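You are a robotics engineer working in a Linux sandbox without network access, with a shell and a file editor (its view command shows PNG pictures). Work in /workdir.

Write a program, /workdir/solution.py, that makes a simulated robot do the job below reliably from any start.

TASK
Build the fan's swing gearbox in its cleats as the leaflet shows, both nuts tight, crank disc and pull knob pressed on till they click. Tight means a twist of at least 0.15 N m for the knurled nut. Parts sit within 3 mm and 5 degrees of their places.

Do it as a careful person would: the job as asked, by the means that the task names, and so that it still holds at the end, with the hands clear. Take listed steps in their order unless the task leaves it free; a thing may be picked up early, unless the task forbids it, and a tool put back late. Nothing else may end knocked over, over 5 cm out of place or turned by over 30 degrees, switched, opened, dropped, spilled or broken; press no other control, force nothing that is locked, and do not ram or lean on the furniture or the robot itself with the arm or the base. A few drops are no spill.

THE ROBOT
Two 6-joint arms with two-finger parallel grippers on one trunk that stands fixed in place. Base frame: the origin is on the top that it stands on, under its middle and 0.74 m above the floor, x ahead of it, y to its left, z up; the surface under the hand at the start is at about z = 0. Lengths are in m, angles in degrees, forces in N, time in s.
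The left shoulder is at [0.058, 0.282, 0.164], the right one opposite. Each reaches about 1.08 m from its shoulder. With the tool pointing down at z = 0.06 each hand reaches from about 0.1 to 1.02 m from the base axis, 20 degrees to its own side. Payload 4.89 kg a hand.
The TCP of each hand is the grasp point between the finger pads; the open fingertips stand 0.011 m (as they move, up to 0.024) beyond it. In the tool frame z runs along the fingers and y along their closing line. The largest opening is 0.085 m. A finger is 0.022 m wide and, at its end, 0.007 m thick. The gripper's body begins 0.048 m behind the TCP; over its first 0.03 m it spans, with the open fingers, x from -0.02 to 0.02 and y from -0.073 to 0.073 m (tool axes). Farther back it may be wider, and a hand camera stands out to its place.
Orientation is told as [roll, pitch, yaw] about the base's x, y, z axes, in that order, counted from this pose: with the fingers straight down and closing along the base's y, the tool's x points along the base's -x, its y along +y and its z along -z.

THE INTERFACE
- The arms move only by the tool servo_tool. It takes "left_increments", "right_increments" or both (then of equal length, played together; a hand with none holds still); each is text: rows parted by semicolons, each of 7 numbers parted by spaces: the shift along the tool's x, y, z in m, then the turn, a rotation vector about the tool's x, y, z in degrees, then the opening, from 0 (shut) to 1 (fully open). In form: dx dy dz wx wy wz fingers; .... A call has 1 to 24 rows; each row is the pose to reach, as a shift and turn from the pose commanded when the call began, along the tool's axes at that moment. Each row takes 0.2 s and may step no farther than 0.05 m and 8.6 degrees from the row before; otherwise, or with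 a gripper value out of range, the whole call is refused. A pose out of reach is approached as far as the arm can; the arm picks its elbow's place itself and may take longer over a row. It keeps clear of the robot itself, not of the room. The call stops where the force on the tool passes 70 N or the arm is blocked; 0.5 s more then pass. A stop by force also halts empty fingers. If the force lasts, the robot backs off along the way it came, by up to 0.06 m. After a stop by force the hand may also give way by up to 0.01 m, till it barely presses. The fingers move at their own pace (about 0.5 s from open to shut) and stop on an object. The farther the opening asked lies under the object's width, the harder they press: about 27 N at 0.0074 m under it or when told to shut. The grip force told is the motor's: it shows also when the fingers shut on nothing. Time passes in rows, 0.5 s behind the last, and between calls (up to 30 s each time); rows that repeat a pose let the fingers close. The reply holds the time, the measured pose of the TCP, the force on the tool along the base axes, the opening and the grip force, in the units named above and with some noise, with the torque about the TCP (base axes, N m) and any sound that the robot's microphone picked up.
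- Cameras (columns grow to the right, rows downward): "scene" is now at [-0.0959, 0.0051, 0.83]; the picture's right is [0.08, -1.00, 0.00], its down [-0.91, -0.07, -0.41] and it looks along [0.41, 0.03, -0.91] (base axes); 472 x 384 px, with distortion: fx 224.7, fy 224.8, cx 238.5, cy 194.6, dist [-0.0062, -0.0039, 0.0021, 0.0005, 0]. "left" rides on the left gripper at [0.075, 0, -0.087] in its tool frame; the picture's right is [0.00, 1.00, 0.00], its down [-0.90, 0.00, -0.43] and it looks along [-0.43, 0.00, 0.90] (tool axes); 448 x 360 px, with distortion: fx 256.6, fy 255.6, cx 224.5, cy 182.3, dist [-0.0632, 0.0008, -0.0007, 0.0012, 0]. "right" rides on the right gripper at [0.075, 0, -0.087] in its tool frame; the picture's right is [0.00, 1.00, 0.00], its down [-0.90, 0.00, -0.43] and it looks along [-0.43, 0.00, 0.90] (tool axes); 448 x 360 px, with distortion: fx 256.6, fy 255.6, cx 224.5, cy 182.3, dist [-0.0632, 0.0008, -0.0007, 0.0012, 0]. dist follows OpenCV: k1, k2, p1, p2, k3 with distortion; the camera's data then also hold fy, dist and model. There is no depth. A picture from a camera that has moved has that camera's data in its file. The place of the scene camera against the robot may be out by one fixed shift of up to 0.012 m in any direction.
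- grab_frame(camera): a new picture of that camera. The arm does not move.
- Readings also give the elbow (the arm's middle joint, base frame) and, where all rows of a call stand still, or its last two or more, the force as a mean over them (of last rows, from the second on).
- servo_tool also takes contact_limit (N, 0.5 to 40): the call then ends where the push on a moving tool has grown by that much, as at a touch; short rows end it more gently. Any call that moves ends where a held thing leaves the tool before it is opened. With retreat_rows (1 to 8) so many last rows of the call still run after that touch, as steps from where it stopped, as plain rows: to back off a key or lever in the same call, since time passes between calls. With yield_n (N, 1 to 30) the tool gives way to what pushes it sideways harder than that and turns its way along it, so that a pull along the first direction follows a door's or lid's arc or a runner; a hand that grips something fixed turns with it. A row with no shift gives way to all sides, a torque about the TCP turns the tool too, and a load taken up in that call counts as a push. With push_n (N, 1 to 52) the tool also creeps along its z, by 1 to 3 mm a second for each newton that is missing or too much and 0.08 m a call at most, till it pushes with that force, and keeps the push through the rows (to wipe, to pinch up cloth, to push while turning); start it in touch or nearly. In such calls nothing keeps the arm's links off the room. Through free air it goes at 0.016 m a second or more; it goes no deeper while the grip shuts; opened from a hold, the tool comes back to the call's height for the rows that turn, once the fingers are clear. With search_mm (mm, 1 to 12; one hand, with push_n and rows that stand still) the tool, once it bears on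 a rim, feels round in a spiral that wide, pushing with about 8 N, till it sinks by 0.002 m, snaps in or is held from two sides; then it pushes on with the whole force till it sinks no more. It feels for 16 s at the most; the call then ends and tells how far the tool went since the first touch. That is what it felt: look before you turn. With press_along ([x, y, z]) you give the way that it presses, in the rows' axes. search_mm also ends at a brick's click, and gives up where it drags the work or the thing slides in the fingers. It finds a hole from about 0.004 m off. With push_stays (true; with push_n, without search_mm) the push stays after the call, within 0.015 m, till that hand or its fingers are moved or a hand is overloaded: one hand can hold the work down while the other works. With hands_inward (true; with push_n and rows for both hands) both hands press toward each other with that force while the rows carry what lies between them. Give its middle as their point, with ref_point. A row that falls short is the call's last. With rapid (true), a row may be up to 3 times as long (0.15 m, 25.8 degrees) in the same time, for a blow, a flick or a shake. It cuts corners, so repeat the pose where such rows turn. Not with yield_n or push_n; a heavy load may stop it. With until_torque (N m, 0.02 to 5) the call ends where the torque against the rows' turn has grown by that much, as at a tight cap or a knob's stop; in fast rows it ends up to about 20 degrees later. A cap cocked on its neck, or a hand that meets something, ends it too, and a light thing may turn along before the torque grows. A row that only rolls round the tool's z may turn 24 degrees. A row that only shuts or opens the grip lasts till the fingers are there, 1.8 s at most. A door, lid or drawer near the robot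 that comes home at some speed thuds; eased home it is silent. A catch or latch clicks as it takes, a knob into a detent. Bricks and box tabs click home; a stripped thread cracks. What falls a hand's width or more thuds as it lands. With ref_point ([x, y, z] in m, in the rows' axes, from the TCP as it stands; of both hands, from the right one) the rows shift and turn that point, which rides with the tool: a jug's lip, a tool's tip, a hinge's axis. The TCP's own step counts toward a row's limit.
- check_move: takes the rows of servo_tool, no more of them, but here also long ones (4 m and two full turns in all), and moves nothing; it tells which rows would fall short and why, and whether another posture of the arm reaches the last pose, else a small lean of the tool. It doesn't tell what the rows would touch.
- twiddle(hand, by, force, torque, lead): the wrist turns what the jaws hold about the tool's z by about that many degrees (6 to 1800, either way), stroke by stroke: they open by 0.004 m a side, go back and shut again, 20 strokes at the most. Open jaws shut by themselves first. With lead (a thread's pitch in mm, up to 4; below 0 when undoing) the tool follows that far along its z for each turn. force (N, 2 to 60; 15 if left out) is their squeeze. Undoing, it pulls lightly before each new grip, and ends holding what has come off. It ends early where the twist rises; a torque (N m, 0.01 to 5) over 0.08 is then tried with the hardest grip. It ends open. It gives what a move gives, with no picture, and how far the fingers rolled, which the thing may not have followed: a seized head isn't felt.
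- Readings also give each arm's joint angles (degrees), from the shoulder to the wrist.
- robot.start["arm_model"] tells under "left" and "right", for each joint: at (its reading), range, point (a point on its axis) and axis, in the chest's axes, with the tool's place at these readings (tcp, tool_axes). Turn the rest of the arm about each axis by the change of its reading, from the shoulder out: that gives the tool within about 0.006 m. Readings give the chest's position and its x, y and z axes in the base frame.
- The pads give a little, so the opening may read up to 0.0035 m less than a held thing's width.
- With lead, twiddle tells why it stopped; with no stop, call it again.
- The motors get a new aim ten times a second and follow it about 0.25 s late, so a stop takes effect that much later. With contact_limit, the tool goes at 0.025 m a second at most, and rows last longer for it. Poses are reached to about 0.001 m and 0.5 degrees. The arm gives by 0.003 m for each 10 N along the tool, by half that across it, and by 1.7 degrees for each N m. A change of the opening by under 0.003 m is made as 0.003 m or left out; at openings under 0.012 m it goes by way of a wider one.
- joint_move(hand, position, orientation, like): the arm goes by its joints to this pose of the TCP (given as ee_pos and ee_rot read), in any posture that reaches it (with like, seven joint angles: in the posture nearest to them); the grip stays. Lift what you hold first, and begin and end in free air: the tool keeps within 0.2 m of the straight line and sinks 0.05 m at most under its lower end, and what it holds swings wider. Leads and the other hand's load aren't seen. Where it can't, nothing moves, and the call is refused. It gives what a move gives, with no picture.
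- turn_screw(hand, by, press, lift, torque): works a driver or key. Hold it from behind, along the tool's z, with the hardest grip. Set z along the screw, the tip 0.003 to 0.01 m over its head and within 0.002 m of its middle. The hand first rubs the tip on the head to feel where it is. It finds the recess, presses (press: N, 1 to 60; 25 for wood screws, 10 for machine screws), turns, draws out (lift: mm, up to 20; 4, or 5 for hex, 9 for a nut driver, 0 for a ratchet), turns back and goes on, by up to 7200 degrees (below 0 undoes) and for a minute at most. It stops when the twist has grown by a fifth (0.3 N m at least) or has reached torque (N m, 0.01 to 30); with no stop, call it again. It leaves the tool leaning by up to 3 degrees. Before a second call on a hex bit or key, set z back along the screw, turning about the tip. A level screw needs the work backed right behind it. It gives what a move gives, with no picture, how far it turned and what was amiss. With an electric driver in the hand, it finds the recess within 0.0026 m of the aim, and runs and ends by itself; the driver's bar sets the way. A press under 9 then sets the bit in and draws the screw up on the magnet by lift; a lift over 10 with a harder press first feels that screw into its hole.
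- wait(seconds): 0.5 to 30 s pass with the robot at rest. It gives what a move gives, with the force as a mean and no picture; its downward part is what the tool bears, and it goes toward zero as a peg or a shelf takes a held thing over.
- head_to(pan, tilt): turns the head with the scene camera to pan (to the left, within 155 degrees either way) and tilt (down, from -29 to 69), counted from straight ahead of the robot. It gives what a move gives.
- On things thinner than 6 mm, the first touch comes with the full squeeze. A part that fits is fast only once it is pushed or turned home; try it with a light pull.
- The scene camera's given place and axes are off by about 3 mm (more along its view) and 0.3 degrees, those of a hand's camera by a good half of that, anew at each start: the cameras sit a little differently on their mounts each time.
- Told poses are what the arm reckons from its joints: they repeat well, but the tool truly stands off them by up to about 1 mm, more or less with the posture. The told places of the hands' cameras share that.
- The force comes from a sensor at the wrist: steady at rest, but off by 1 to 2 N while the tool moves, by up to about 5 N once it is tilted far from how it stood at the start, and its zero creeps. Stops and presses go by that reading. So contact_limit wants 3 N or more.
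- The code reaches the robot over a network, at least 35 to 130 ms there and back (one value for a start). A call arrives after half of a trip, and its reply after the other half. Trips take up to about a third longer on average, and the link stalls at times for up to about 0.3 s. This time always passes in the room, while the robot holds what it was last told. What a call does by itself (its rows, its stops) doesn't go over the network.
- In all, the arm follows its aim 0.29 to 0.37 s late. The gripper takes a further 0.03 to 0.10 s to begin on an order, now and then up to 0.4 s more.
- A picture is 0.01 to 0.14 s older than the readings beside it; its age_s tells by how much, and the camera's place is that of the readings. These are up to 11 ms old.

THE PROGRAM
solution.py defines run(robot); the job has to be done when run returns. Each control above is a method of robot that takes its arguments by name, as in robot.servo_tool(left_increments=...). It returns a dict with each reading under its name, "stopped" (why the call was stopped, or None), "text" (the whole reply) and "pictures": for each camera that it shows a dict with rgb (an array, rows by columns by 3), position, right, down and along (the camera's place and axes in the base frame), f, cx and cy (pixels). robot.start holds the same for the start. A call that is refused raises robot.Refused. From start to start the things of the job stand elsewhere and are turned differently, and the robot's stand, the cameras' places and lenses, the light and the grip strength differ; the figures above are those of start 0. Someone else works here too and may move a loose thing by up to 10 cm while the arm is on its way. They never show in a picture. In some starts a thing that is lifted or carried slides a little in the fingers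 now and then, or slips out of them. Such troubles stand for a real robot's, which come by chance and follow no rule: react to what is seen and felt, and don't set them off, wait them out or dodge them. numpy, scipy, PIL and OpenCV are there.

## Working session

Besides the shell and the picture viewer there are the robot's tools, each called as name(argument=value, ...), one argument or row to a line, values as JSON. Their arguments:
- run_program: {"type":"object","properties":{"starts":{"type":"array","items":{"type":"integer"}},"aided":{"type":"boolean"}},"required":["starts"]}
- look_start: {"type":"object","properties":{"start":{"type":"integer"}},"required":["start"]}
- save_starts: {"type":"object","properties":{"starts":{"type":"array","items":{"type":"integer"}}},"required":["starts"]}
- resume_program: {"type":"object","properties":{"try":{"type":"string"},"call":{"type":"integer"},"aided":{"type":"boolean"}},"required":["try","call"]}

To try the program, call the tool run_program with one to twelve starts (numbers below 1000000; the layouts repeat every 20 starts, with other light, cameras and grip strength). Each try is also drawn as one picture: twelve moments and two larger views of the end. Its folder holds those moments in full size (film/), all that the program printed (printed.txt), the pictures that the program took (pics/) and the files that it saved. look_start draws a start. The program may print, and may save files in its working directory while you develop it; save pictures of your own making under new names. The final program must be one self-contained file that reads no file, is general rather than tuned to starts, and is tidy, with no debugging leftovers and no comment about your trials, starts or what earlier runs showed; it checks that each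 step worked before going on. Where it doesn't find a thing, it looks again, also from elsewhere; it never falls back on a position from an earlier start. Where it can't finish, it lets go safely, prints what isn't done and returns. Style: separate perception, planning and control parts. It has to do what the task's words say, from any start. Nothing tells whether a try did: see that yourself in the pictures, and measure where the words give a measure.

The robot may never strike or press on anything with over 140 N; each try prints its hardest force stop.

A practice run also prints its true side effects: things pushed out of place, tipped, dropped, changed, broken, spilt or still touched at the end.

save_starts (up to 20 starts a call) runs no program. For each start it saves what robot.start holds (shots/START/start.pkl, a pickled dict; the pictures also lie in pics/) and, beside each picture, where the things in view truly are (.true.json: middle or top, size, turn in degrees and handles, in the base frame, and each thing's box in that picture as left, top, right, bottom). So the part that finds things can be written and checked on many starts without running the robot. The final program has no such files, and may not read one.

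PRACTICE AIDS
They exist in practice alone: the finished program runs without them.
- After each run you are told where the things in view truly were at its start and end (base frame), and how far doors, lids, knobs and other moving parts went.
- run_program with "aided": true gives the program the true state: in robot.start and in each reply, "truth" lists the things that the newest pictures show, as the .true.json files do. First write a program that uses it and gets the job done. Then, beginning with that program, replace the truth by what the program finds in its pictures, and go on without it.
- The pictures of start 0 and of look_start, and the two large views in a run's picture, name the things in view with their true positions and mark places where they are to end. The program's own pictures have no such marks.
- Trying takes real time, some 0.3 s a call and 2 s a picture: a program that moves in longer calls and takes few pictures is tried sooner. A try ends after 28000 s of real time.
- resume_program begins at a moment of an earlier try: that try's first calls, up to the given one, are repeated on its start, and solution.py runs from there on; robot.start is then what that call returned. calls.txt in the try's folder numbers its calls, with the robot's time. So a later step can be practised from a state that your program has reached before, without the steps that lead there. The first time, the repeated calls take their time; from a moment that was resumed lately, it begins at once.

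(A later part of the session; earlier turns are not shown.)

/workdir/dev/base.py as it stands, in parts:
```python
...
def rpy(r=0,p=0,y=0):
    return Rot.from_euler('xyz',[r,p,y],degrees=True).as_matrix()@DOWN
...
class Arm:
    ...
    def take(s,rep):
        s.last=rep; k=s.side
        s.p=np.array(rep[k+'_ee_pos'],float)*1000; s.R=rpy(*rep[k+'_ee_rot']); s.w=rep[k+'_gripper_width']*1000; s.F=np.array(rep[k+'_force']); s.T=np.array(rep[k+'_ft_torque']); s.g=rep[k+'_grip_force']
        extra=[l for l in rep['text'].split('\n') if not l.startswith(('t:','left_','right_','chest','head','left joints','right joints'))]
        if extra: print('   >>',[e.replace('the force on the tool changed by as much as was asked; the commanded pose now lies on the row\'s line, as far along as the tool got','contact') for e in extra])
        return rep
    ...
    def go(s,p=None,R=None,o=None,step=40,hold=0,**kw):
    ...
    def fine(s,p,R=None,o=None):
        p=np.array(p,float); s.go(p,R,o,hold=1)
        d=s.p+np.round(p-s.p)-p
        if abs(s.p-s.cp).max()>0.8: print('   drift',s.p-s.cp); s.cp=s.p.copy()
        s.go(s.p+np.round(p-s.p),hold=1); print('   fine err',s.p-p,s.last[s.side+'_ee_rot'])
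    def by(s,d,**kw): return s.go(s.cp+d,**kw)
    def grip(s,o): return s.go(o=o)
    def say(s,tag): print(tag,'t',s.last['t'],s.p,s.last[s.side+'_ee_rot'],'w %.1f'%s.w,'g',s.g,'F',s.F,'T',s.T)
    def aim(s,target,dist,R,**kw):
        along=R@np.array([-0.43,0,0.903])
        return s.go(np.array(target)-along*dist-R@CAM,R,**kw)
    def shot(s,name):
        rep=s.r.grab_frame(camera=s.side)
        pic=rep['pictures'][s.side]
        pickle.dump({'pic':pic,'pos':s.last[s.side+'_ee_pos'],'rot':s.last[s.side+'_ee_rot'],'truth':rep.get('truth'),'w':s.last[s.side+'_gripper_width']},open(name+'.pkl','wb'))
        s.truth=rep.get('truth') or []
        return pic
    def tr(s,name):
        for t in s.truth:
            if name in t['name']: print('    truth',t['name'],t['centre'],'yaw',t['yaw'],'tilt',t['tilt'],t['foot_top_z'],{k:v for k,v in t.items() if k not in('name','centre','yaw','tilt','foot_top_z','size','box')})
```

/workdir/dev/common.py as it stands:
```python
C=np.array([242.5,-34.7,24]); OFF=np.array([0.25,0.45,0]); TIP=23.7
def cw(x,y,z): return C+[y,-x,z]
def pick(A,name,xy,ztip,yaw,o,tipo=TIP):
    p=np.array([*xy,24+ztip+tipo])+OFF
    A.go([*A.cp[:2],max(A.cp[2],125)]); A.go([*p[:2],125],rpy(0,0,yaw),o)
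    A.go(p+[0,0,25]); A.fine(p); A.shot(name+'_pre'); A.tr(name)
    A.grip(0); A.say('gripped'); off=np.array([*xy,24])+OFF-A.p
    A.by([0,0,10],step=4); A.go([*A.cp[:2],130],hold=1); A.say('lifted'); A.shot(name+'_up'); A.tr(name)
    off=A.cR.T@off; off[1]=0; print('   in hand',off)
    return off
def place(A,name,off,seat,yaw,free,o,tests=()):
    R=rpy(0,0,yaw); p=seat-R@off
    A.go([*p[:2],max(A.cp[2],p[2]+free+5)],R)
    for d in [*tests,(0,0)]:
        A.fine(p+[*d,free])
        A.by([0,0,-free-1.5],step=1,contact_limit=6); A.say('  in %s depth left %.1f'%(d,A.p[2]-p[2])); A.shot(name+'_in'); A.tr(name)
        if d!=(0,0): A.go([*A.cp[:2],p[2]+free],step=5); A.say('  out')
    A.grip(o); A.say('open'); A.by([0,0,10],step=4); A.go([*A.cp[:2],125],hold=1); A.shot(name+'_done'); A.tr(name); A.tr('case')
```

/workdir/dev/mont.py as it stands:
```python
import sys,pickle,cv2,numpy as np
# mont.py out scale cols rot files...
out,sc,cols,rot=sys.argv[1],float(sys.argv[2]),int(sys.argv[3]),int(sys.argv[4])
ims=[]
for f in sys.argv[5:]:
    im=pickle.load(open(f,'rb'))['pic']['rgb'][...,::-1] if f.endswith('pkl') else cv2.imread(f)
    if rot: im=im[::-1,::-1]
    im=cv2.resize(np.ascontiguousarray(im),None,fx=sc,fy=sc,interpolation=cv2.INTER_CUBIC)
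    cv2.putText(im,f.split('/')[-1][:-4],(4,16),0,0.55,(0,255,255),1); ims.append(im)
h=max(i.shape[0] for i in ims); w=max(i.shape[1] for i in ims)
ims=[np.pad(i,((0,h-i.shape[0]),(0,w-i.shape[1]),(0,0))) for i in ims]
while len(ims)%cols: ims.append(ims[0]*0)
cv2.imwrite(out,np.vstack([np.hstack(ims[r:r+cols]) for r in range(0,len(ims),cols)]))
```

```bash
cd /workdir; r=runs/004_start0; python dev/mont.py /tmp/a.png 1.4 3 1 $r/case0.pkl $r/case5.pkl $r/gear1.pkl $r/wheel1.pkl $r/cover0.pkl $r/knob2.pkl; cat runs/009_start0/printed.txt | tail -40; cat dev/e6.py; ls shots/0 shots/0/pics
```

```text
  out t 114.3 [242.3 -52.   92.3] [0.0, 0.0, 0.1] w 14.1 g 26.9 F [0.9 0.6 0.1] T [-0.1   0.14 -0.02]
   fine err [-0.05 -0.2   0.  ] [0.0, 0.0, 0.1]
   >> ['stopped in row 8 (left hand): contact']
  in (1, 1) depth left 15.2 t 118.7 [243.  -52.2  87.7] [0.0, 0.0, 0.1] w 14.1 g 27.2 F [0.4 0.2 0.6] T [-0.03  0.11 -0.02]
    truth large crank gear [0.242, -0.053, 0.067] yaw -90.0 tilt 0 [0.044, 0.089] {}
  out t 119.7 [243.4 -52.5  91.9] [0.0, 0.0, 0.1] w 14.1 g 26.8 F [0.7 0.3 0. ] T [-0.04  0.09 -0.02]
   fine err [ 0.05 -0.8   0.3 ] [0.0, 0.0, 0.1]
   >> ['stopped in row 6 (left hand): contact']
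  in (2, 0) depth left 16.3 t 123.6 [244.1 -52.8  88.8] [0.0, 0.1, 0.1] w 14.1 g 26.9 F [0.  0.5 0.6] T [-0.09  0.04  0.01]
    truth large crank gear [0.244, -0.053, 0.068] yaw -90.0 tilt 0 [0.045, 0.09] {}
  out t 124.6 [244.  -52.9  93.2] [0.0, 0.0, 0.1] w 14.1 g 26.2 F [0.1 0.1 0. ] T [-0.03  0.   -0.01]
   fine err [ 0.45 -0.3   0.4 ] [0.0, 0.0, 0.1]
   >> ['stopped in row 9 (left hand): contact']
  in (0, 0) depth left 15.2 t 129.1 [242.7 -52.8  87.7] [0.0, 0.1, 0.1] w 14.1 g 26.7 F [0.5 0.6 0.8] T [-0.04  0.13 -0.01]
    truth large crank gear [0.242, -0.053, 0.067] yaw -90.0 tilt 0 [0.044, 0.089] {}
open t 130.2 [242.8 -53.2  87.7] [0.0, 0.1, 0.1] w 18.9 g 0.0 F [0.9 0.4 0.2] T [-0.07  0.13  0.01]
    truth large crank gear [0.242, -0.053, 0.053] yaw -90.0 tilt 0 [0.03, 0.075] {}
    truth gear case [0.242, -0.035, 0.05] yaw -90.0 tilt 0 [0.024, 0.075] {}
   fine err [ 0.35 -0.45  0.1 ] [0.1, 0.1, 90.1]
    truth pinion spindle [0.327, 0.16, 0.05] yaw -90.0 tilt 0 [0.024, 0.075] {}
gripped t 140.8 [327.6 159.6  83.9] [0.1, 0.2, 90.1] w 6.1 g 24.9 F [ 0.6 -0.4  1. ] T [-0.11  0.06  0.01]
lifted t 143.2 [327.7 159.4 130.2] [0.1, 0.1, 90.1] w 6.1 g 25.5 F [ 0.3  0.1 -0.3] T [-0.03  0.04 -0.01]
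    truth pinion spindle [0.327, 0.16, 0.096] yaw -90.0 tilt 0 [0.07, 0.121] {}
   in hand [-0.85  0.   59.9 ]
   fine err [-0.4  -0.55  0.3 ] [0.1, 0.1, 90.1]
  in (0, 1) depth left 0.6 t 150.9 [242.4 -24.7  89. ] [0.1, 0.1, 90.1] w 6.1 g 24.6 F [ 0.3 -0.1  4.4] T [ 0.09  0.1  -0.01]
    truth pinion spindle [0.242, -0.024, 0.055] yaw -90.0 tilt 1 [0.029, 0.08] {}
  out t 152.3 [242.4 -24.7 101.8] [0.1, 0.1, 90.1] w 6.1 g 25.1 F [ 0.7  0.6 -0.2] T [-0.09  0.1  -0.01]
   fine err [0.   0.15 0.2 ] [0.1, 0.1, 90.1]
   >> ['stopped in row 9 (left hand): contact']
  in (1, 0) depth left 8.2 t 156.9 [243.2 -25.6  96.6] [0.2, 0.1, 90.1] w 6.1 g 25.0 F [0.6 0.  0.9] T [ 0.02  0.16 -0.01]
    truth pinion spindle [0.243, -0.025, 0.062] yaw -90.0 tilt 1 [0.036, 0.088] {}
  out t 158.0 [243.2 -25.5 101.5] [0.1, 0.1, 90.1] w 6.1 g 25.2 F [ 0.3  0.1 -0.4] T [-0.03  0.04 -0.01]
   fine err [-0.3   0.05  0.2 ] [0.1, 0.1, 90.1]
   >> ['stopped in row 15 (left hand): contact']
  in (0, 0) depth left 0.5 t 163.8 [242.4 -25.6  88.9] [0.1, 0.1, 90.1] w 6.1 g 24.8 F [0.9 0.1 1.3] T [-0.02  0.15  0.01]
    truth pinion spindle [0.242, -0.025, 0.055] yaw -90.0 tilt 0 [0.029, 0.08] {}
open t 165.4 [242.4 -25.6  88.8] [0.1, 0.1, 90.1] w 12.8 g 0.0 F [ 0.5 -0.1  1.2] T [0.   0.08 0.  ]
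    truth pinion spindle [0.242, -0.025, 0.055] yaw -90.0 tilt 0 [0.029, 0.08] {}
    truth gear case [0.242, -0.035, 0.05] yaw -90.0 tilt 0 [0.024, 0.075] {}
def run(robot):
    L=Arm(robot,'left',0); L.cR=rpy(0,0,0)
    p=cw(18,0,6+44); L.go([*p[:2],130])
    def reset(): L.go([*L.cp[:2],p[2]+18],step=5); L.cp=L.p.copy()
    for d in [(0.7,0),(0,-1),(1.3,1),(2,0)]:
        print('==== plain',d); L.fine(p+[*d,18]); L.by([0,0,-19],step=1,contact_limit=16); L.say('left %.1f'%(L.p[2]-p[2])); reset()
        print('==== yield',d); L.fine(p+[*d,18]); L.by([0,0,-19],step=1,yield_n=1.5,contact_limit=16); L.say('left %.1f'%(L.p[2]-p[2])); reset()
        print('==== search',d); L.fine(p+[*d,18]); L.go(hold=1,push_n=10,search_mm=3); L.say('left %.1f'%(L.p[2]-p[2])); L.shot('x'); L.tr('crank gear'); reset()
shots/0:
pics
start.pkl

shots/0/pics:
000_left.json
000_left.png
000_left.true.json
000_right.json
000_right.png
000_right.true.json
000_scene.json
000_scene.png
000_scene.true.json
```

View /tmp/a.png

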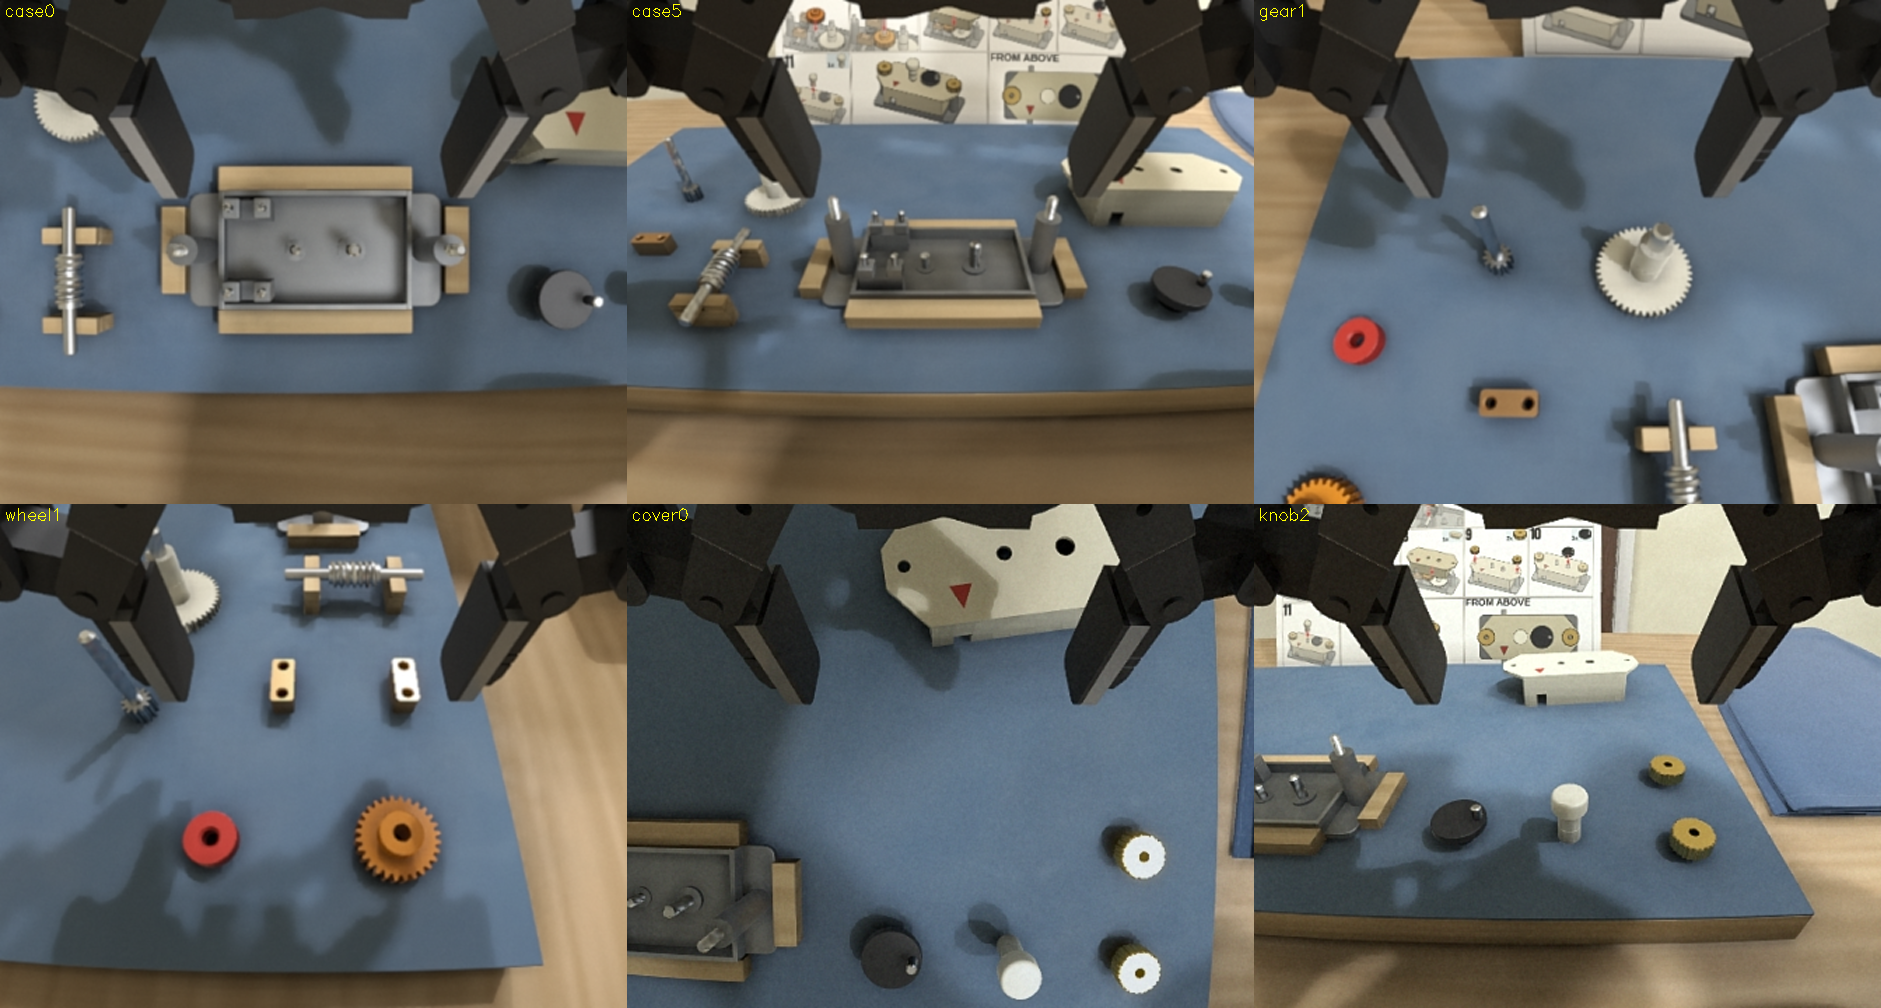

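View /workdir/start0/pics/000_scene.png

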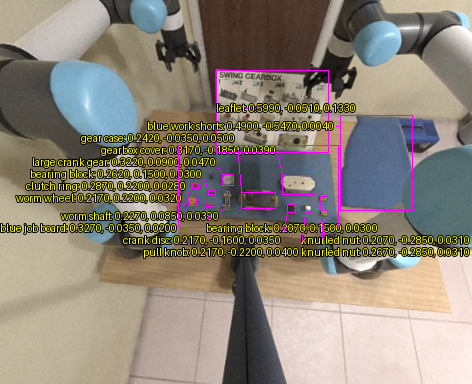

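```bash
cd /workdir; tail -3 runs/009_start0/calls.txt | cut -c1-200
cat > dev/e7.py <<'E'
def run(robot):
    L=Arm(robot,'left',13); L.cR=rpy(0,0,90)
    off=pick(L,'worm wheel',(217,220),10.3,90,28)
    place(L,'worm wheel',off,cw(-10,0,15.4),90,44,22)
    off=pick(L,'clutch ring',(287,220),2,90,32)
    place(L,'clutch ring',off,cw(-10,0,30.4),90,30,26)
    L.go([*L.cp[:2],150],o=85); L.aim(cw(0,0,20),170,rpy(0,0,0)); L.shot('a'); L.aim(cw(0,0,20),170,rpy(0,-10,70)); L.shot('b')
    L.go([400,200,280],rpy()); L.go([450,280,300],rpy())
E
cat dev/base.py dev/common.py dev/e7.py > solution.py
```

```text
151 166.7 s servo_tool
152 167.7 s servo_tool
153 167.8 s grab_frame
```

```bash
cd /workdir; sed -i 's/def pick(A,name,xy,ztip,yaw,o,tipo=TIP):/def pick(A,name,xy,ztip,yaw,o,tipo=TIP,shift=(0,0,0)):/; s/p=np.array(\[\*xy,24+ztip+tipo\])+OFF/p=np.array([*xy,24+ztip+tipo])+OFF+shift/' dev/common.py
sed -i 's/(217,220),10.3,90,28)/(217,220),10.3,90,28,shift=(0,-4,0))/; s/(287,220),2,90,32)/(287,220),2,90,32,shift=(0,-4,0))/' dev/e7.py
cat dev/base.py dev/common.py dev/e7.py > solution.py
```

```text
(no output)
```

resume_program(
  try="runs/009_start0",
  call=153,
  aided=true,
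)

```text
start 0: the program ran to its end; ended at 229 s after 46 calls; force stops 0; side effects: none; picture: runs/011_start0/film.png
truly, at the start (base frame, m): worm shaft middle [0.227, 0.085, 0.039], turned -90.0 degrees; bearing block middle [0.207, 0.15, 0.03], turned -90.0 degrees; bearing block middle [0.262, 0.15, 0.03], turned -90.0 degrees; large crank gear middle [0.322, 0.09, 0.047], turned -90.0 degrees; worm wheel middle [0.217, 0.22, 0.032], turned -90.0 degrees; clutch ring middle [0.287, 0.22, 0.028], turned -90.0 degrees; gearbox cover middle [0.317, -0.185, 0.039], turned -90.0 degrees; knurled nut middle [0.207, -0.285, 0.031], turned -90.0 degrees; knurled nut middle [0.267, -0.285, 0.031], turned -90.0 degrees; crank disc middle [0.217, -0.16, 0.035], turned -90.0 degrees; pull knob middle [0.217, -0.22, 0.04], turned -90.0 degrees; leaflet middle [0.599, -0.051, 0.133], turned -91.0 degrees; blue job board middle [0.327, -0.035, 0.02], turned -90.0 degrees; gear case middle [0.242, -0.035, 0.05], turned -90.0 degrees; blue work shorts middle [0.49, -0.547, 0.004], its own corners (two of the hem, then the upper outer ends) [[0.254, -0.363, 0.002], [0.253, -0.374, 0.008], [0.731, -0.492, 0.007], [0.731, -0.488, -0.002]], the middle of its top edge [0.73, -0.687, 0.0], 53% lying open
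truly, at the end (base frame, m): worm shaft middle [0.242, -0.003, 0.044], turned -90.0 degrees; bearing block middle [0.223, -0.003, 0.053], turned -90.0 degrees; bearing block middle [0.261, -0.003, 0.053], turned -90.0 degrees; large crank gear middle [0.242, -0.053, 0.053], turned -90.0 degrees; pinion spindle middle [0.242, -0.025, 0.055], turned -90.0 degrees; worm wheel middle [0.242, -0.025, 0.047], turned -90.0 degrees; clutch ring middle [0.194, 0.199, 0.028], turned -120.0 degrees; gearbox cover middle [0.317, -0.185, 0.039], turned -90.0 degrees; knurled nut middle [0.207, -0.285, 0.031], turned -90.0 degrees; knurled nut middle [0.267, -0.285, 0.031], turned -90.0 degrees; crank disc middle [0.217, -0.16, 0.035], turned -90.0 degrees; pull knob middle [0.217, -0.22, 0.04], turned -90.0 degrees; leaflet middle [0.599, -0.051, 0.133], turned -91.0 degrees; blue job board middle [0.327, -0.035, 0.02], turned -90.0 degrees; blue work shorts middle [0.49, -0.547, 0.004], its own corners (two of the hem, then the upper outer ends) [[0.254, -0.363, 0.002], [0.253, -0.374, 0.008], [0.731, -0.492, 0.007], [0.731, -0.488, -0.002]], the middle of its top edge [0.73, -0.687, 0.0], 53% lying open; gear case middle [0.242, -0.035, 0.05], turned -90.0 degrees
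   >> ['taken']
   fine err [-0.25  0.55  0.2 ] [0.0, 0.0, 90.1]
    truth worm wheel [0.217, 0.22, 0.032] yaw -90.0 tilt 0 [0.024, 0.039] {}
gripped t 175.2 [217.  217.   58.3] [0.0, -0.1, 90.1] w 16.0 g 27.2 F [0.6 0.4 0.5] T [-0.05  0.09 -0.01]
lifted t 177.7 [216.7 217.  129.6] [0.0, -0.1, 90.1] w 16.0 g 26.7 F [ 1.1 -0.2  0.2] T [0.02 0.16 0.  ]
    truth worm wheel [0.217, 0.22, 0.103] yaw -90.0 tilt 0 [0.096, 0.111] {}
   in hand [-3.45  0.   34.3 ]
   fine err [-0.4  -0.35  0.3 ] [0.0, 0.0, 90.1]
   >> ['stopped in row 22 (left hand): contact']
  in (0, 0) depth left -0.6 t 193.1 [242.3 -28.3  73.1] [0.0, -0.1, 90.1] w 16.0 g 26.7 F [ 0.6 -0.2  1. ] T [0.06 0.07 0.01]
    truth worm wheel [0.242, -0.025, 0.047] yaw -90.0 tilt 0 [0.039, 0.054] {}
open t 194.3 [242.3 -28.3  73. ] [0.0, -0.1, 90.1] w 22.1 g 0.1 F [ 0.6 -0.3  0.6] T [0.04 0.08 0.01]
    truth worm wheel [0.242, -0.025, 0.047] yaw -90.0 tilt 0 [0.039, 0.054] {}
    truth gear case [0.242, -0.035, 0.05] yaw -90.0 tilt 0 [0.024, 0.075] {}
   fine err [ 0.65 -0.45 -0.2 ] [0.0, -0.1, 90.1]
    truth clutch ring [0.194, 0.199, 0.028] yaw -120.0 tilt 0 [0.024, 0.032] {}
gripped t 204.2 [287.9 216.   49.5] [0.0, -0.1, 90.1] w 0.0 g 21.8 F [ 0.7 -0.2  0.9] T [ 0.02  0.11 -0.01]
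lifted t 206.8 [287.4 215.7 129.9] [0.0, 0.0, 90.1] w 0.0 g 21.6 F [ 0.9  0.6 -0.3] T [-0.09  0.12 -0.02]
    truth clutch ring [0.194, 0.199, 0.028] yaw -120.0 tilt 0 [0.024, 0.032] {}
   in hand [-4.45  0.   25.5 ]
   fine err [-0.3  -0.35  0.1 ] [0.0, -0.1, 90.1]
   >> ['stopped in row 11 (left hand): contact']
  in (0, 0) depth left 23.9 t 214.0 [242.7 -30.  103.8] [0.0, -0.1, 90.1] w 0.0 g 16.7 F [0.6 1.  1.5] T [-0.12  0.09 -0.01]
    truth clutch ring [0.194, 0.199, 0.028] yaw -120.0 tilt 0 [0.024, 0.032] {}
open t 215.1 [242.7 -29.9 103.6] [0.0, -0.1, 90.1] w 25.9 g 0.0 F [0.7 0.8 0.5] T [-0.12  0.1  -0.01]
    truth clutch ring [0.194, 0.199, 0.028] yaw -120.0 tilt 0 [0.024, 0.032] {}
    truth gear case [0.242, -0.035, 0.05] yaw -90.0 tilt 0 [0.024, 0.075] {}
```

```bash
cd /workdir; tail -1 runs/011_start0/calls.txt | cut -c1-200
cat > dev/e8.py <<'E'
def run(robot):
    L=Arm(robot,'left',85); L.cR=rpy(0,0,0); Rr=Arm(robot,'right',85); Rr.cR=rpy()
    L.go([300,200,200])
    off=pick(L,'clutch ring',(194,199),2,90,32,shift=(0,-4,0))
    place(L,'clutch ring',off,cw(-10,0,30.4),90,30,26)
    L.go([*L.cp[:2],150],o=85); L.aim(cw(0,0,20),170,rpy(0,0,0)); L.shot('a'); L.aim(cw(0,0,20),170,rpy(0,-10,70)); L.shot('b')
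    L.go([400,200,280],rpy()); L.go([450,280,300],rpy())
    OFF[:]=[-0.3,0.4,0]
    Rr.go([317,-185,200])
    off=pick(Rr,'cover',(317,-185),14,-90,75,tipo=20.5)
    place(Rr,'cover',off,cw(0,0,12),-90,50,70)
    Rr.go([*Rr.cp[:2],150],o=85); Rr.aim(cw(0,0,40),170,rpy(0,0,0)); Rr.shot('c'); Rr.aim(cw(0,0,40),170,rpy(0,-10,-70)); Rr.shot('d')
    Rr.go([300,-150,160],rpy())
E
cat dev/base.py dev/common.py dev/e8.py > solution.py
```

```text
199 228.5 s servo_tool
```

resume_program(
  try="runs/011_start0",
  call=199,
  aided=true,
)

```text
start 0: the program ran to its end; ended at 310 s after 56 calls; force stops 0; side effects: none; picture: runs/012_start0/film.png
truly, at the start (base frame, m): worm shaft middle [0.227, 0.085, 0.039], turned -90.0 degrees; bearing block middle [0.207, 0.15, 0.03], turned -90.0 degrees; bearing block middle [0.262, 0.15, 0.03], turned -90.0 degrees; large crank gear middle [0.322, 0.09, 0.047], turned -90.0 degrees; worm wheel middle [0.217, 0.22, 0.032], turned -90.0 degrees; clutch ring middle [0.287, 0.22, 0.028], turned -90.0 degrees; gearbox cover middle [0.317, -0.185, 0.039], turned -90.0 degrees; knurled nut middle [0.207, -0.285, 0.031], turned -90.0 degrees; knurled nut middle [0.267, -0.285, 0.031], turned -90.0 degrees; crank disc middle [0.217, -0.16, 0.035], turned -90.0 degrees; pull knob middle [0.217, -0.22, 0.04], turned -90.0 degrees; leaflet middle [0.599, -0.051, 0.133], turned -91.0 degrees; blue job board middle [0.327, -0.035, 0.02], turned -90.0 degrees; gear case middle [0.242, -0.035, 0.05], turned -90.0 degrees; blue work shorts middle [0.49, -0.547, 0.004], its own corners (two of the hem, then the upper outer ends) [[0.254, -0.363, 0.002], [0.253, -0.374, 0.008], [0.731, -0.492, 0.007],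 [0.731, -0.488, -0.002]], the middle of its top edge [0.73, -0.687, 0.0], 53% lying open
truly, at the end (base frame, m): worm shaft middle [0.242, -0.003, 0.044], turned -90.0 degrees; bearing block middle [0.223, -0.003, 0.053], turned -90.0 degrees; bearing block middle [0.261, -0.003, 0.053], turned -90.0 degrees; large crank gear middle [0.242, -0.053, 0.053], turned -90.0 degrees; pinion spindle middle [0.242, -0.025, 0.055], turned -90.0 degrees; worm wheel middle [0.242, -0.025, 0.047], turned -90.0 degrees; clutch ring middle [0.242, -0.024, 0.058], turned -122.0 degrees; gearbox cover middle [0.243, -0.035, 0.051], turned -90.0 degrees; knurled nut middle [0.207, -0.285, 0.031], turned -90.0 degrees; knurled nut middle [0.267, -0.285, 0.031], turned -90.0 degrees; crank disc middle [0.217, -0.16, 0.035], turned -90.0 degrees; pull knob middle [0.217, -0.22, 0.04], turned -90.0 degrees; gear case middle [0.242, -0.035, 0.05], turned -90.0 degrees; blue job board middle [0.327, -0.035, 0.02], turned -90.0 degrees; leaflet middle [0.599, -0.051, 0.133], turned -91.0 degrees
   fine err [-0.45 -0.45  0.2 ] [-0.1, 0.0, 90.1]
    truth clutch ring [0.194, 0.199, 0.028] yaw -120.0 tilt 0 [0.024, 0.032] {}
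gripped t 238.6 [193.7 195.7  50. ] [-0.1, 0.0, 90.1] w 19.8 g 26.5 F [0.6 0.2 0.8] T [-0.02  0.07 -0.01]
lifted t 241.2 [193.2 195.7 130. ] [0.0, -0.1, 90.1] w 19.8 g 26.4 F [ 0.6 -0.5  0. ] T [ 0.08  0.07 -0.02]
    truth clutch ring [0.193, 0.199, 0.109] yaw -121.0 tilt 3 [0.104, 0.114] {}
   in hand [-3.75  0.   26.  ]
   drift [-0.1  -0.85 -0.1 ]
   fine err [0.   0.45 0.1 ] [-0.1, 0.0, 90.1]
  in (0, 0) depth left -1.2 t 253.1 [242.3 -27.4  79.2] [-0.1, 0.0, 90.1] w 19.8 g 26.5 F [ 0.3 -0.1  2.3] T [-0.02  0.1   0.  ]
    truth clutch ring [0.242, -0.024, 0.058] yaw -121.0 tilt 3 [0.054, 0.063] {}
open t 254.2 [242.3 -27.4  79.1] [0.0, 0.0, 90.1] w 25.9 g 0.1 F [1.  0.1 0.4] T [-0.01  0.14  0.  ]
    truth clutch ring [0.242, -0.024, 0.058] yaw -122.0 tilt 0 [0.054, 0.062] {}
    truth gear case [0.242, -0.035, 0.05] yaw -90.0 tilt 0 [0.024, 0.075] {}
   fine err [-0.1  0.1  0. ] [-0.2, -0.1, -89.8]
    truth gearbox cover [0.317, -0.185, 0.039] yaw -90.0 tilt 0 [0.024, 0.054] {}
gripped t 278.1 [ 316.5 -184.5   58.7] [-0.1, -0.2, -89.8] w 57.9 g 26.5 F [-0.1 -1.8  0.6] T [ 0.24 -0.06  0.01]
lifted t 280.7 [ 316.  -184.8  129.7] [-0.2, -0.2, -89.9] w 57.9 g 26.4 F [-0.1 -1.1 -0.1] T [ 0.16 -0.02 -0.01]
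    truth gearbox cover [0.316, -0.185, 0.11] yaw -90.0 tilt 0 [0.095, 0.125] {}
   in hand [-0.1  0.  34.7]
   fine err [ 0.  -0.3  0.1] [-0.2, -0.2, -89.9]
  in (0, 0) depth left 0.3 t 297.2 [242.2 -34.6  71. ] [-0.1, -0.2, -89.9] w 57.9 g 26.6 F [-0.6 -1.7  3.6] T [ 0.14 -0.02  0.01]
    truth gearbox cover [0.242, -0.035, 0.051] yaw -90.0 tilt 0 [0.036, 0.066] {}
open t 298.3 [242.3 -34.6  69.8] [-0.1, -0.2, -89.9] w 70.4 g 0.1 F [-0.2 -0.8  0.6] T [ 0.1  -0.02  0.03]
    truth gearbox cover [0.243, -0.035, 0.051] yaw -90.0 tilt 0 [0.036, 0.066] {}
    truth gear case [0.242, -0.035, 0.05] yaw -90.0 tilt 0 [0.024, 0.075] {}
```

```bash
cd /workdir; tail -1 runs/012_start0/calls.txt | cut -c1-200
cat > dev/e9.py <<'E'
def run(robot):
    Rr=Arm(robot,'right',85); Rr.cR=rpy()
    OFF[:]=[-0.3,0.4,0]
    off=pick(Rr,'nut',(267,-285),4,0,34)
    A=Rr; R=rpy(); p=cw(55,0,42)-R@off
    A.go([*p[:2],130]); A.fine(p+[0,0,13])
    A.by([0,0,-14],step=1,contact_limit=6); A.say('  depth left %.1f'%(A.p[2]-p[2])); A.shot('in'); A.tr('nut')
    for k in range(5):
        rep=A.take(robot.twiddle(hand='right',by=720,force=15,torque=0.25,lead=0.8)); A.say('tw left %.1f'%(A.p[2]-p[2])); print(rep['stopped'],{k:v for k,v in rep.items() if not k.startswith(('left','right_','chest','text','truth'))}); A.shot('tw%d'%k); A.tr('nut'); A.tr('case')
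E
cat dev/base.py dev/common.py dev/e9.py > solution.py
```

```text
255 310.0 s servo_tool
```

resume_program(
  try="runs/012_start0",
  call=255,
  aided=true,
)

```text
start 0: the program ran to its end; ended at 508 s after 25 calls; force stops 0; side effects: none; picture: runs/013_start0/film.png
truly, at the start (base frame, m): worm shaft middle [0.227, 0.085, 0.039], turned -90.0 degrees; bearing block middle [0.207, 0.15, 0.03], turned -90.0 degrees; bearing block middle [0.262, 0.15, 0.03], turned -90.0 degrees; large crank gear middle [0.322, 0.09, 0.047], turned -90.0 degrees; worm wheel middle [0.217, 0.22, 0.032], turned -90.0 degrees; clutch ring middle [0.287, 0.22, 0.028], turned -90.0 degrees; gearbox cover middle [0.317, -0.185, 0.039], turned -90.0 degrees; knurled nut middle [0.207, -0.285, 0.031], turned -90.0 degrees; knurled nut middle [0.267, -0.285, 0.031], turned -90.0 degrees; crank disc middle [0.217, -0.16, 0.035], turned -90.0 degrees; pull knob middle [0.217, -0.22, 0.04], turned -90.0 degrees; leaflet middle [0.599, -0.051, 0.133], turned -91.0 degrees; blue job board middle [0.327, -0.035, 0.02], turned -90.0 degrees; gear case middle [0.242, -0.035, 0.05], turned -90.0 degrees; blue work shorts middle [0.49, -0.547, 0.004], its own corners (two of the hem, then the upper outer ends) [[0.254, -0.363, 0.002], [0.253, -0.374, 0.008], [0.731, -0.492, 0.007], [0.731, -0.488, -0.002]], the middle of its top edge [0.73, -0.687, 0.0], 53% lying open
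truly, at the end (base frame, m): worm shaft middle [0.242, -0.003, 0.044], turned -91.0 degrees; bearing block middle [0.261, -0.004, 0.053], turned -90.0 degrees; large crank gear middle [0.242, -0.053, 0.053], turned -91.0 degrees; pinion spindle middle [0.242, -0.025, 0.055], turned -91.0 degrees; worm wheel middle [0.242, -0.025, 0.047], turned -91.0 degrees; gearbox cover middle [0.242, -0.035, 0.051], turned -91.0 degrees; knurled nut middle [0.207, -0.285, 0.031], turned -90.0 degrees; knurled nut middle [0.241, -0.09, 0.072], turned -125.0 degrees; crank disc middle [0.217, -0.16, 0.035], turned -90.0 degrees; pull knob middle [0.217, -0.22, 0.04], turned -90.0 degrees; gear case middle [0.242, -0.035, 0.05], turned -91.0 degrees; blue job board middle [0.327, -0.035, 0.02], turned -90.0 degrees; leaflet middle [0.599, -0.051, 0.133], turned -91.0 degrees
.076] yaw -90.0 tilt 0 [0.069, 0.082] {}
    truth gear case [0.242, -0.035, 0.05] yaw -90.0 tilt 0 [0.024, 0.075] {}
   >> ['fingers rolled: 720.0', 'strokes: 6']
tw left 0.5 t 422.1 [241.3 -90.4  93.8] [0.4, -0.7, 0.0] w 34.9 g 0.0 F [-0.2 -0.5 -0.2] T [ 0.08 -0.03  0.  ]
None {'stopped': None, 't': 422.1, 'head pan, tilt': [4.5, 66.0], 'fingers rolled': 720.0, 'strokes': 6, 'pictures': {}}
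    truth knurled nut [0.207, -0.285, 0.031] yaw -90.0 tilt 0 [0.024, 0.037] {}
    truth knurled nut [0.241, -0.09, 0.074] yaw -89.0 tilt 0 [0.068, 0.081] {}
    truth gear case [0.242, -0.035, 0.05] yaw -90.0 tilt 0 [0.024, 0.075] {}
   >> ['fingers rolled: 720.0', 'strokes: 6']
tw left -1.1 t 470.6 [240.9 -91.   92.2] [1.2, -0.7, -0.1] w 34.9 g 0.0 F [-0.8 -0.5 -0.7] T [ 0.06 -0.12 -0.01]
None {'stopped': None, 't': 470.6, 'head pan, tilt': [4.5, 66.0], 'fingers rolled': 720.0, 'strokes': 6, 'pictures': {}}
    truth knurled nut [0.207, -0.285, 0.031] yaw -90.0 tilt 0 [0.024, 0.037] {}
    truth knurled nut [0.241, -0.09, 0.072] yaw -88.0 tilt 0 [0.066, 0.079] {}
    truth gear case [0.242, -0.035, 0.05] yaw -91.0 tilt 0 [0.024, 0.075] {}
   >> ['fingers rolled: 173.0', 'strokes: 4', 'stopped: the twist at the wrist rose to the torque asked for']
tw left -1.2 t 497.1 [240.8 -90.7  92.1] [-0.3, -1.0, 66.4] w 34.9 g 0.0 F [-1.6 -1.3 -0.3] T [ 0.18 -0.23  0.01]
the twist at the wrist rose to the torque asked for {'stopped': 'the twist at the wrist rose to the torque asked for', 't': 497.1, 'head pan, tilt': [4.5, 66.0], 'fingers rolled': 173.0, 'strokes': 4, 'pictures': {}}
    truth knurled nut [0.207, -0.285, 0.031] yaw -90.0 tilt 0 [0.024, 0.037] {}
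    truth knurled nut [0.241, -0.09, 0.072] yaw -124.0 tilt 0 [0.066, 0.079] {}
    truth gear case [0.242, -0.035, 0.05] yaw -91.0 tilt 0 [0.024, 0.075] {}
   >> ['fingers rolled: 1.0', 'strokes: 2', 'stopped: the twist at the wrist rose to the torque asked for']
tw left -1.3 t 508.3 [240.8 -90.7  92. ] [-0.3, -1.0, 62.1] w 34.9 g 0.1 F [-0.2 -1.2 -0.9] T [ 0.15 -0.04 -0.01]
the twist at the wrist rose to the torque asked for {'stopped': 'the twist at the wrist rose to the torque asked for', 't': 508.3, 'head pan, tilt': [4.5, 66.0], 'fingers rolled': 1.0, 'strokes': 2, 'pictures': {}}
    truth knurled nut [0.207, -0.285, 0.031] yaw -90.0 tilt 0 [0.024, 0.037] {}
    truth knurled nut [0.241, -0.09, 0.072] yaw -125.0 tilt 0 [0.066, 0.079] {}
    truth gear case [0.242, -0.035, 0.05] yaw -91.0 tilt 0 [0.024, 0.075] {}
```

```bash
cd /workdir; cut -c1-200 runs/013_start0/printed.txt | head -24; cat runs/013_start0/calls.txt | tail -26 | cut -c1-100; python dev/mont.py /tmp/a.png 1.4 3 1 runs/012_start0/{a,b,c,d}.pkl runs/013_start0/{in,tw4}.pkl
```

```text
   fine err [ 0.   0.1 -0.3] [0.0, 0.1, -0.1]
    truth knurled nut [0.207, -0.285, 0.031] yaw -90.0 tilt 0 [0.024, 0.037] {}
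    truth knurled nut [0.267, -0.285, 0.031] yaw -90.0 tilt 0 [0.024, 0.037] {}
gripped t 316.7 [ 266.7 -284.4   51.3] [0.0, 0.1, -0.1] w 23.0 g 27.0 F [-1.1 -0.6  0.6] T [ 0.1  -0.16  0.02]
lifted t 319.2 [ 265.9 -284.3  129.1] [0.0, 0.2, -0.2] w 23.0 g 27.2 F [-0.3 -0.8 -0.5] T [ 0.12 -0.06  0.01]
    truth knurled nut [0.207, -0.285, 0.031] yaw -90.0 tilt 0 [0.024, 0.037] {}
    truth knurled nut [0.266, -0.284, 0.109] yaw -90.0 tilt 2 [0.102, 0.116] {}
   in hand [ 0.   0.  27.3]
   fine err [-0.5 -0.1  0. ] [0.0, 0.2, -0.1]
   >> ['stopped in row 11 (right hand): contact']
  depth left 4.8 t 326.0 [242.  -89.7  98.1] [-0.1, 0.2, -0.1] w 22.7 g 26.9 F [-0.6 -1.   0.6] T [ 0.13 -0.08  0.02]
    truth knurled nut [0.207, -0.285, 0.031] yaw -90.0 tilt 0 [0.024, 0.037] {}
    truth knurled nut [0.242, -0.09, 0.077] yaw -90.0 tilt 0 [0.071, 0.084] {}
   >> ['fingers rolled: 720.0', 'strokes: 6']
tw left 2.7 t 374.1 [241.  -90.3  96. ] [0.3, 0.1, -0.2] w 34.9 g 0.0 F [-0.5 -1.1 -0.5] T [ 0.17 -0.08  0.01]
None {'stopped': None, 't': 374.1, 'head pan, tilt': [4.5, 66.0], 'fingers rolled': 720.0, 'strokes': 6, 'pictures': {}}
    truth knurled nut [0.207, -0.285, 0.031] yaw -90.0 tilt 0 [0.024, 0.037] {}
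    truth knurled nut [0.242, -0.09, 0.076] yaw -90.0 tilt 0 [0.069, 0.082] {}
    truth gear case [0.242, -0.035, 0.05] yaw -90.0 tilt 0 [0.024, 0.075] {}
   >> ['fingers rolled: 720.0', 'strokes: 6']
tw left 0.5 t 422.1 [241.3 -90.4  93.8] [0.4, -0.7, 0.0] w 34.9 g 0.0 F [-0.2 -0.5 -0.2] T [ 0.08 -0.03  0.  ]
None {'stopped': None, 't': 422.1, 'head pan, tilt': [4.5, 66.0], 'fingers rolled': 720.0, 'strokes': 6, 'pictures': {}}
    truth knurled nut [0.207, -0.285, 0.031] yaw -90.0 tilt 0 [0.024, 0.037] {}
    truth knurled nut [0.241, -0.09, 0.074] yaw -89.0 tilt 0 [0.068, 0.081] {}
255 310.0 s servo_tool
256 310.9 s servo_tool
257 312.4 s servo_tool
258 313.4 s servo_tool
259 314.5 s servo_tool
260 315.6 s servo_tool
261 315.6 s grab_frame
262 316.7 s servo_tool
263 318.0 s servo_tool
264 319.2 s servo_tool
265 319.3 s grab_frame
266 321.0 s servo_tool
267 322.1 s servo_tool
268 323.1 s servo_tool
269 326.0 s servo_tool
270 326.1 s grab_frame
271 374.1 s twiddle
272 374.1 s grab_frame
273 422.1 s twiddle
274 422.2 s grab_frame
275 470.6 s twiddle
276 470.7 s grab_frame
277 497.1 s twiddle
278 497.2 s grab_frame
279 508.3 s twiddle
280 508.4 s grab_frame
```

View /tmp/a.png

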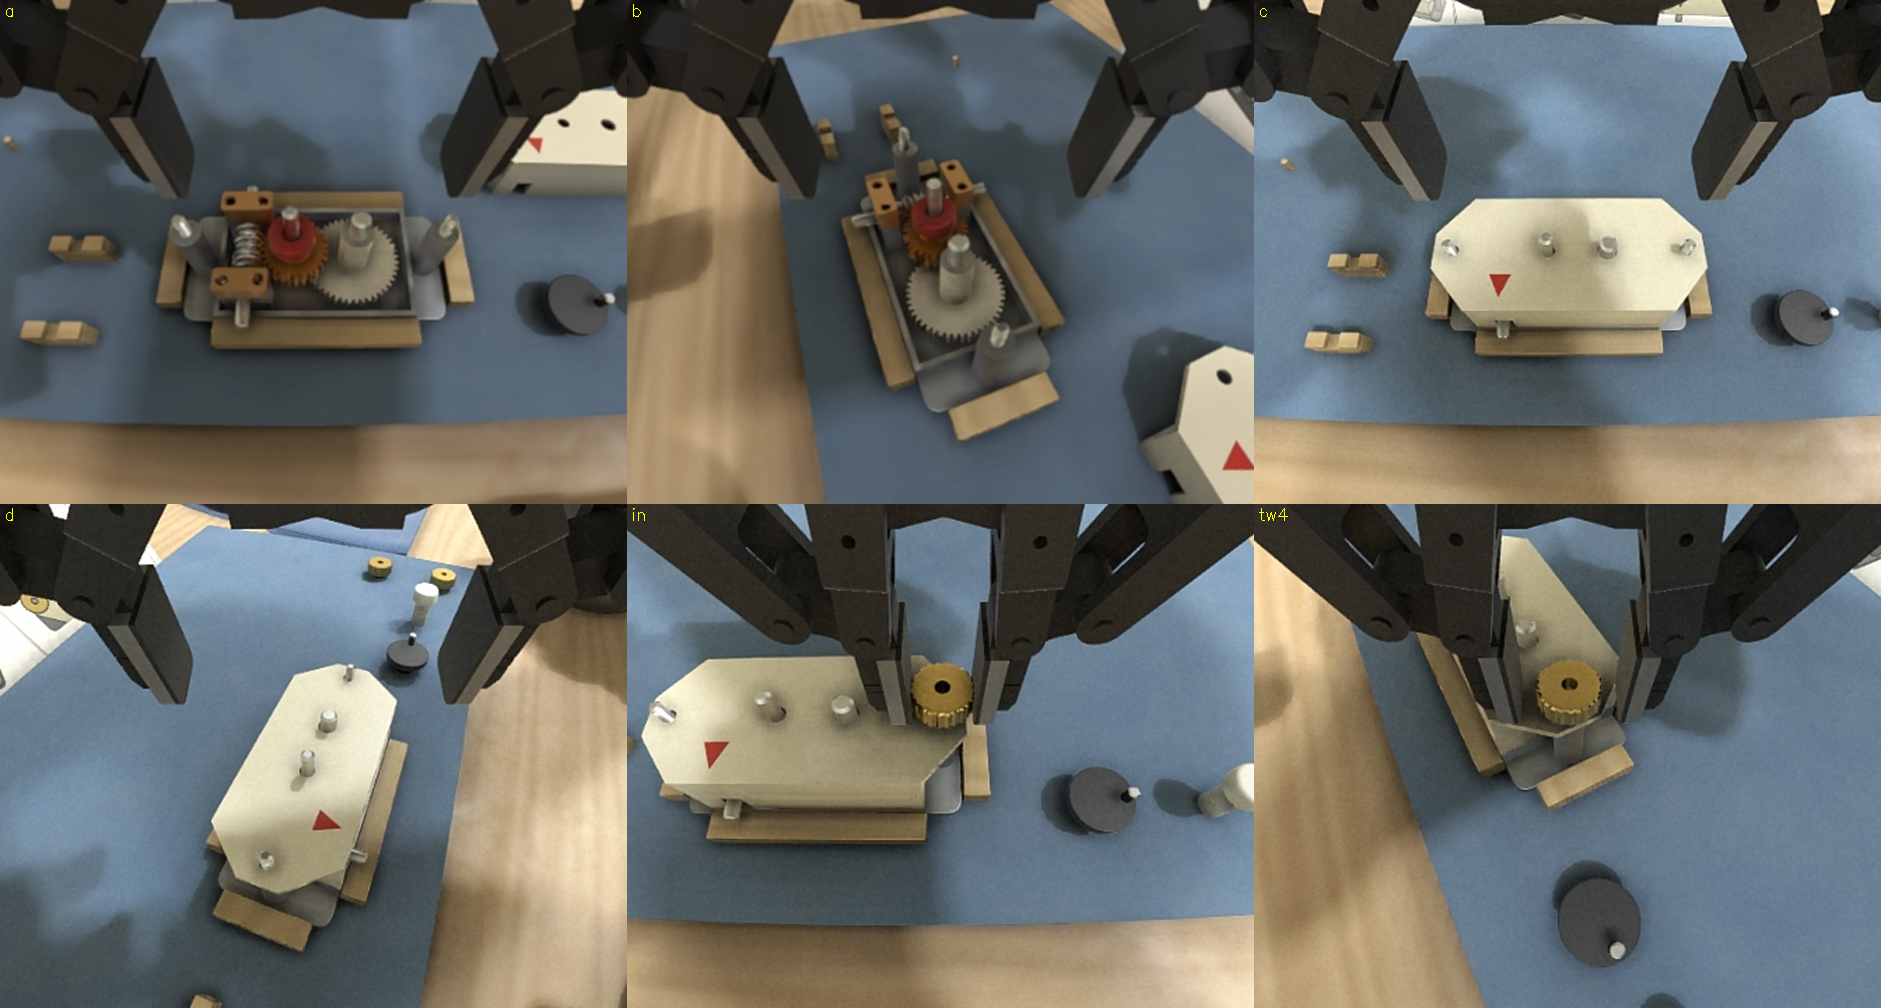

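```bash
cd /workdir; cat > dev/e10.py <<'E'
def run(robot):
    A=Arm(robot,'right',35); A.cR=A.R
    OFF[:]=[-0.3,0.4,0]
    A.go([*A.cp[:2],130]); A.go(R=rpy())
    A.go([267,-240,130],rpy(0,0,-90))
    R=Rot.from_euler('x',-15,degrees=True).as_matrix()@rpy(0,0,-90)
    p=np.array([207,-285,24+5.5])+OFF-R[:,2]*23.5
    A.go([240,p[1],130],R); A.go(p+[0,0,30]); A.fine(p); A.say('at'); A.shot('lean'); A.grip(0); A.say('gripped'); A.by([0,0,30],step=10); A.shot('lean2'); A.tr('nut')
    A.go(p+[60,0,30]); A.go(p+[60,0,5]); A.by([0,0,-8],step=1,contact_limit=4); A.say('down'); A.grip(35); A.by([0,0,40]); A.shot('lean3'); A.tr('nut')
    A.go([267,-285,125]); A.go(R=rpy())
    off=pick(A,'nut',(267,-285),4,0,34)
    R=rpy(); p=cw(-55,0,42)-R@off+[0.3,0,0]
    A.go([*p[:2],130]); A.fine(p+[0,0,13])
    A.by([0,0,-14],step=1,contact_limit=6); A.say('  depth left %.1f'%(A.p[2]-p[2])); A.shot('in'); A.tr('nut')
    for k,by in enumerate((1800,900)):
        rep=A.take(robot.twiddle(hand='right',by=by,force=15,torque=0.25,lead=0.8)); A.say('tw left %.1f'%(A.p[2]-p[2])); A.shot('tw%d'%k); A.tr('nut'); A.tr('case')
    A.cp=A.p.copy(); A.cR=A.R; A.open=35
    A.go([*A.cp[:2],130]); A.go(R=rpy())
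    for name,xy,zt,x,o in(('disc',(217,-160),7,18,42),('knob',(217,-220),20,-10,30)):
        off=pick(A,name,xy,zt,-90,o)
        R=rpy(0,0,-90); p=cw(x,0,42)-R@off-[0.3,0,0]
        A.go([*p[:2],max(130,p[2]+25)]); A.fine(p+[0,0,18])
        A.by([0,0,-19],step=1,contact_limit=6); A.say('  depth left %.1f'%(A.p[2]-p[2])); A.shot(name+'in'); A.tr(name)
        for k in range(14):
            A.by([0,0,-1]); A.say('  depth left %.1f'%(A.p[2]-p[2])); A.shot(name+'in'); A.tr(name)
            if A.F[2]>35: break
        A.by([0,0,3]); A.grip(o); A.go([*A.cp[:2],140]); A.shot(name+'done'); A.tr(name)
    A.go(o=85); A.aim(cw(0,0,40),170,rpy(0,-10,0)); A.shot('end')
E
cat dev/base.py dev/common.py dev/e10.py > solution.py
```

```text
(no output)
```

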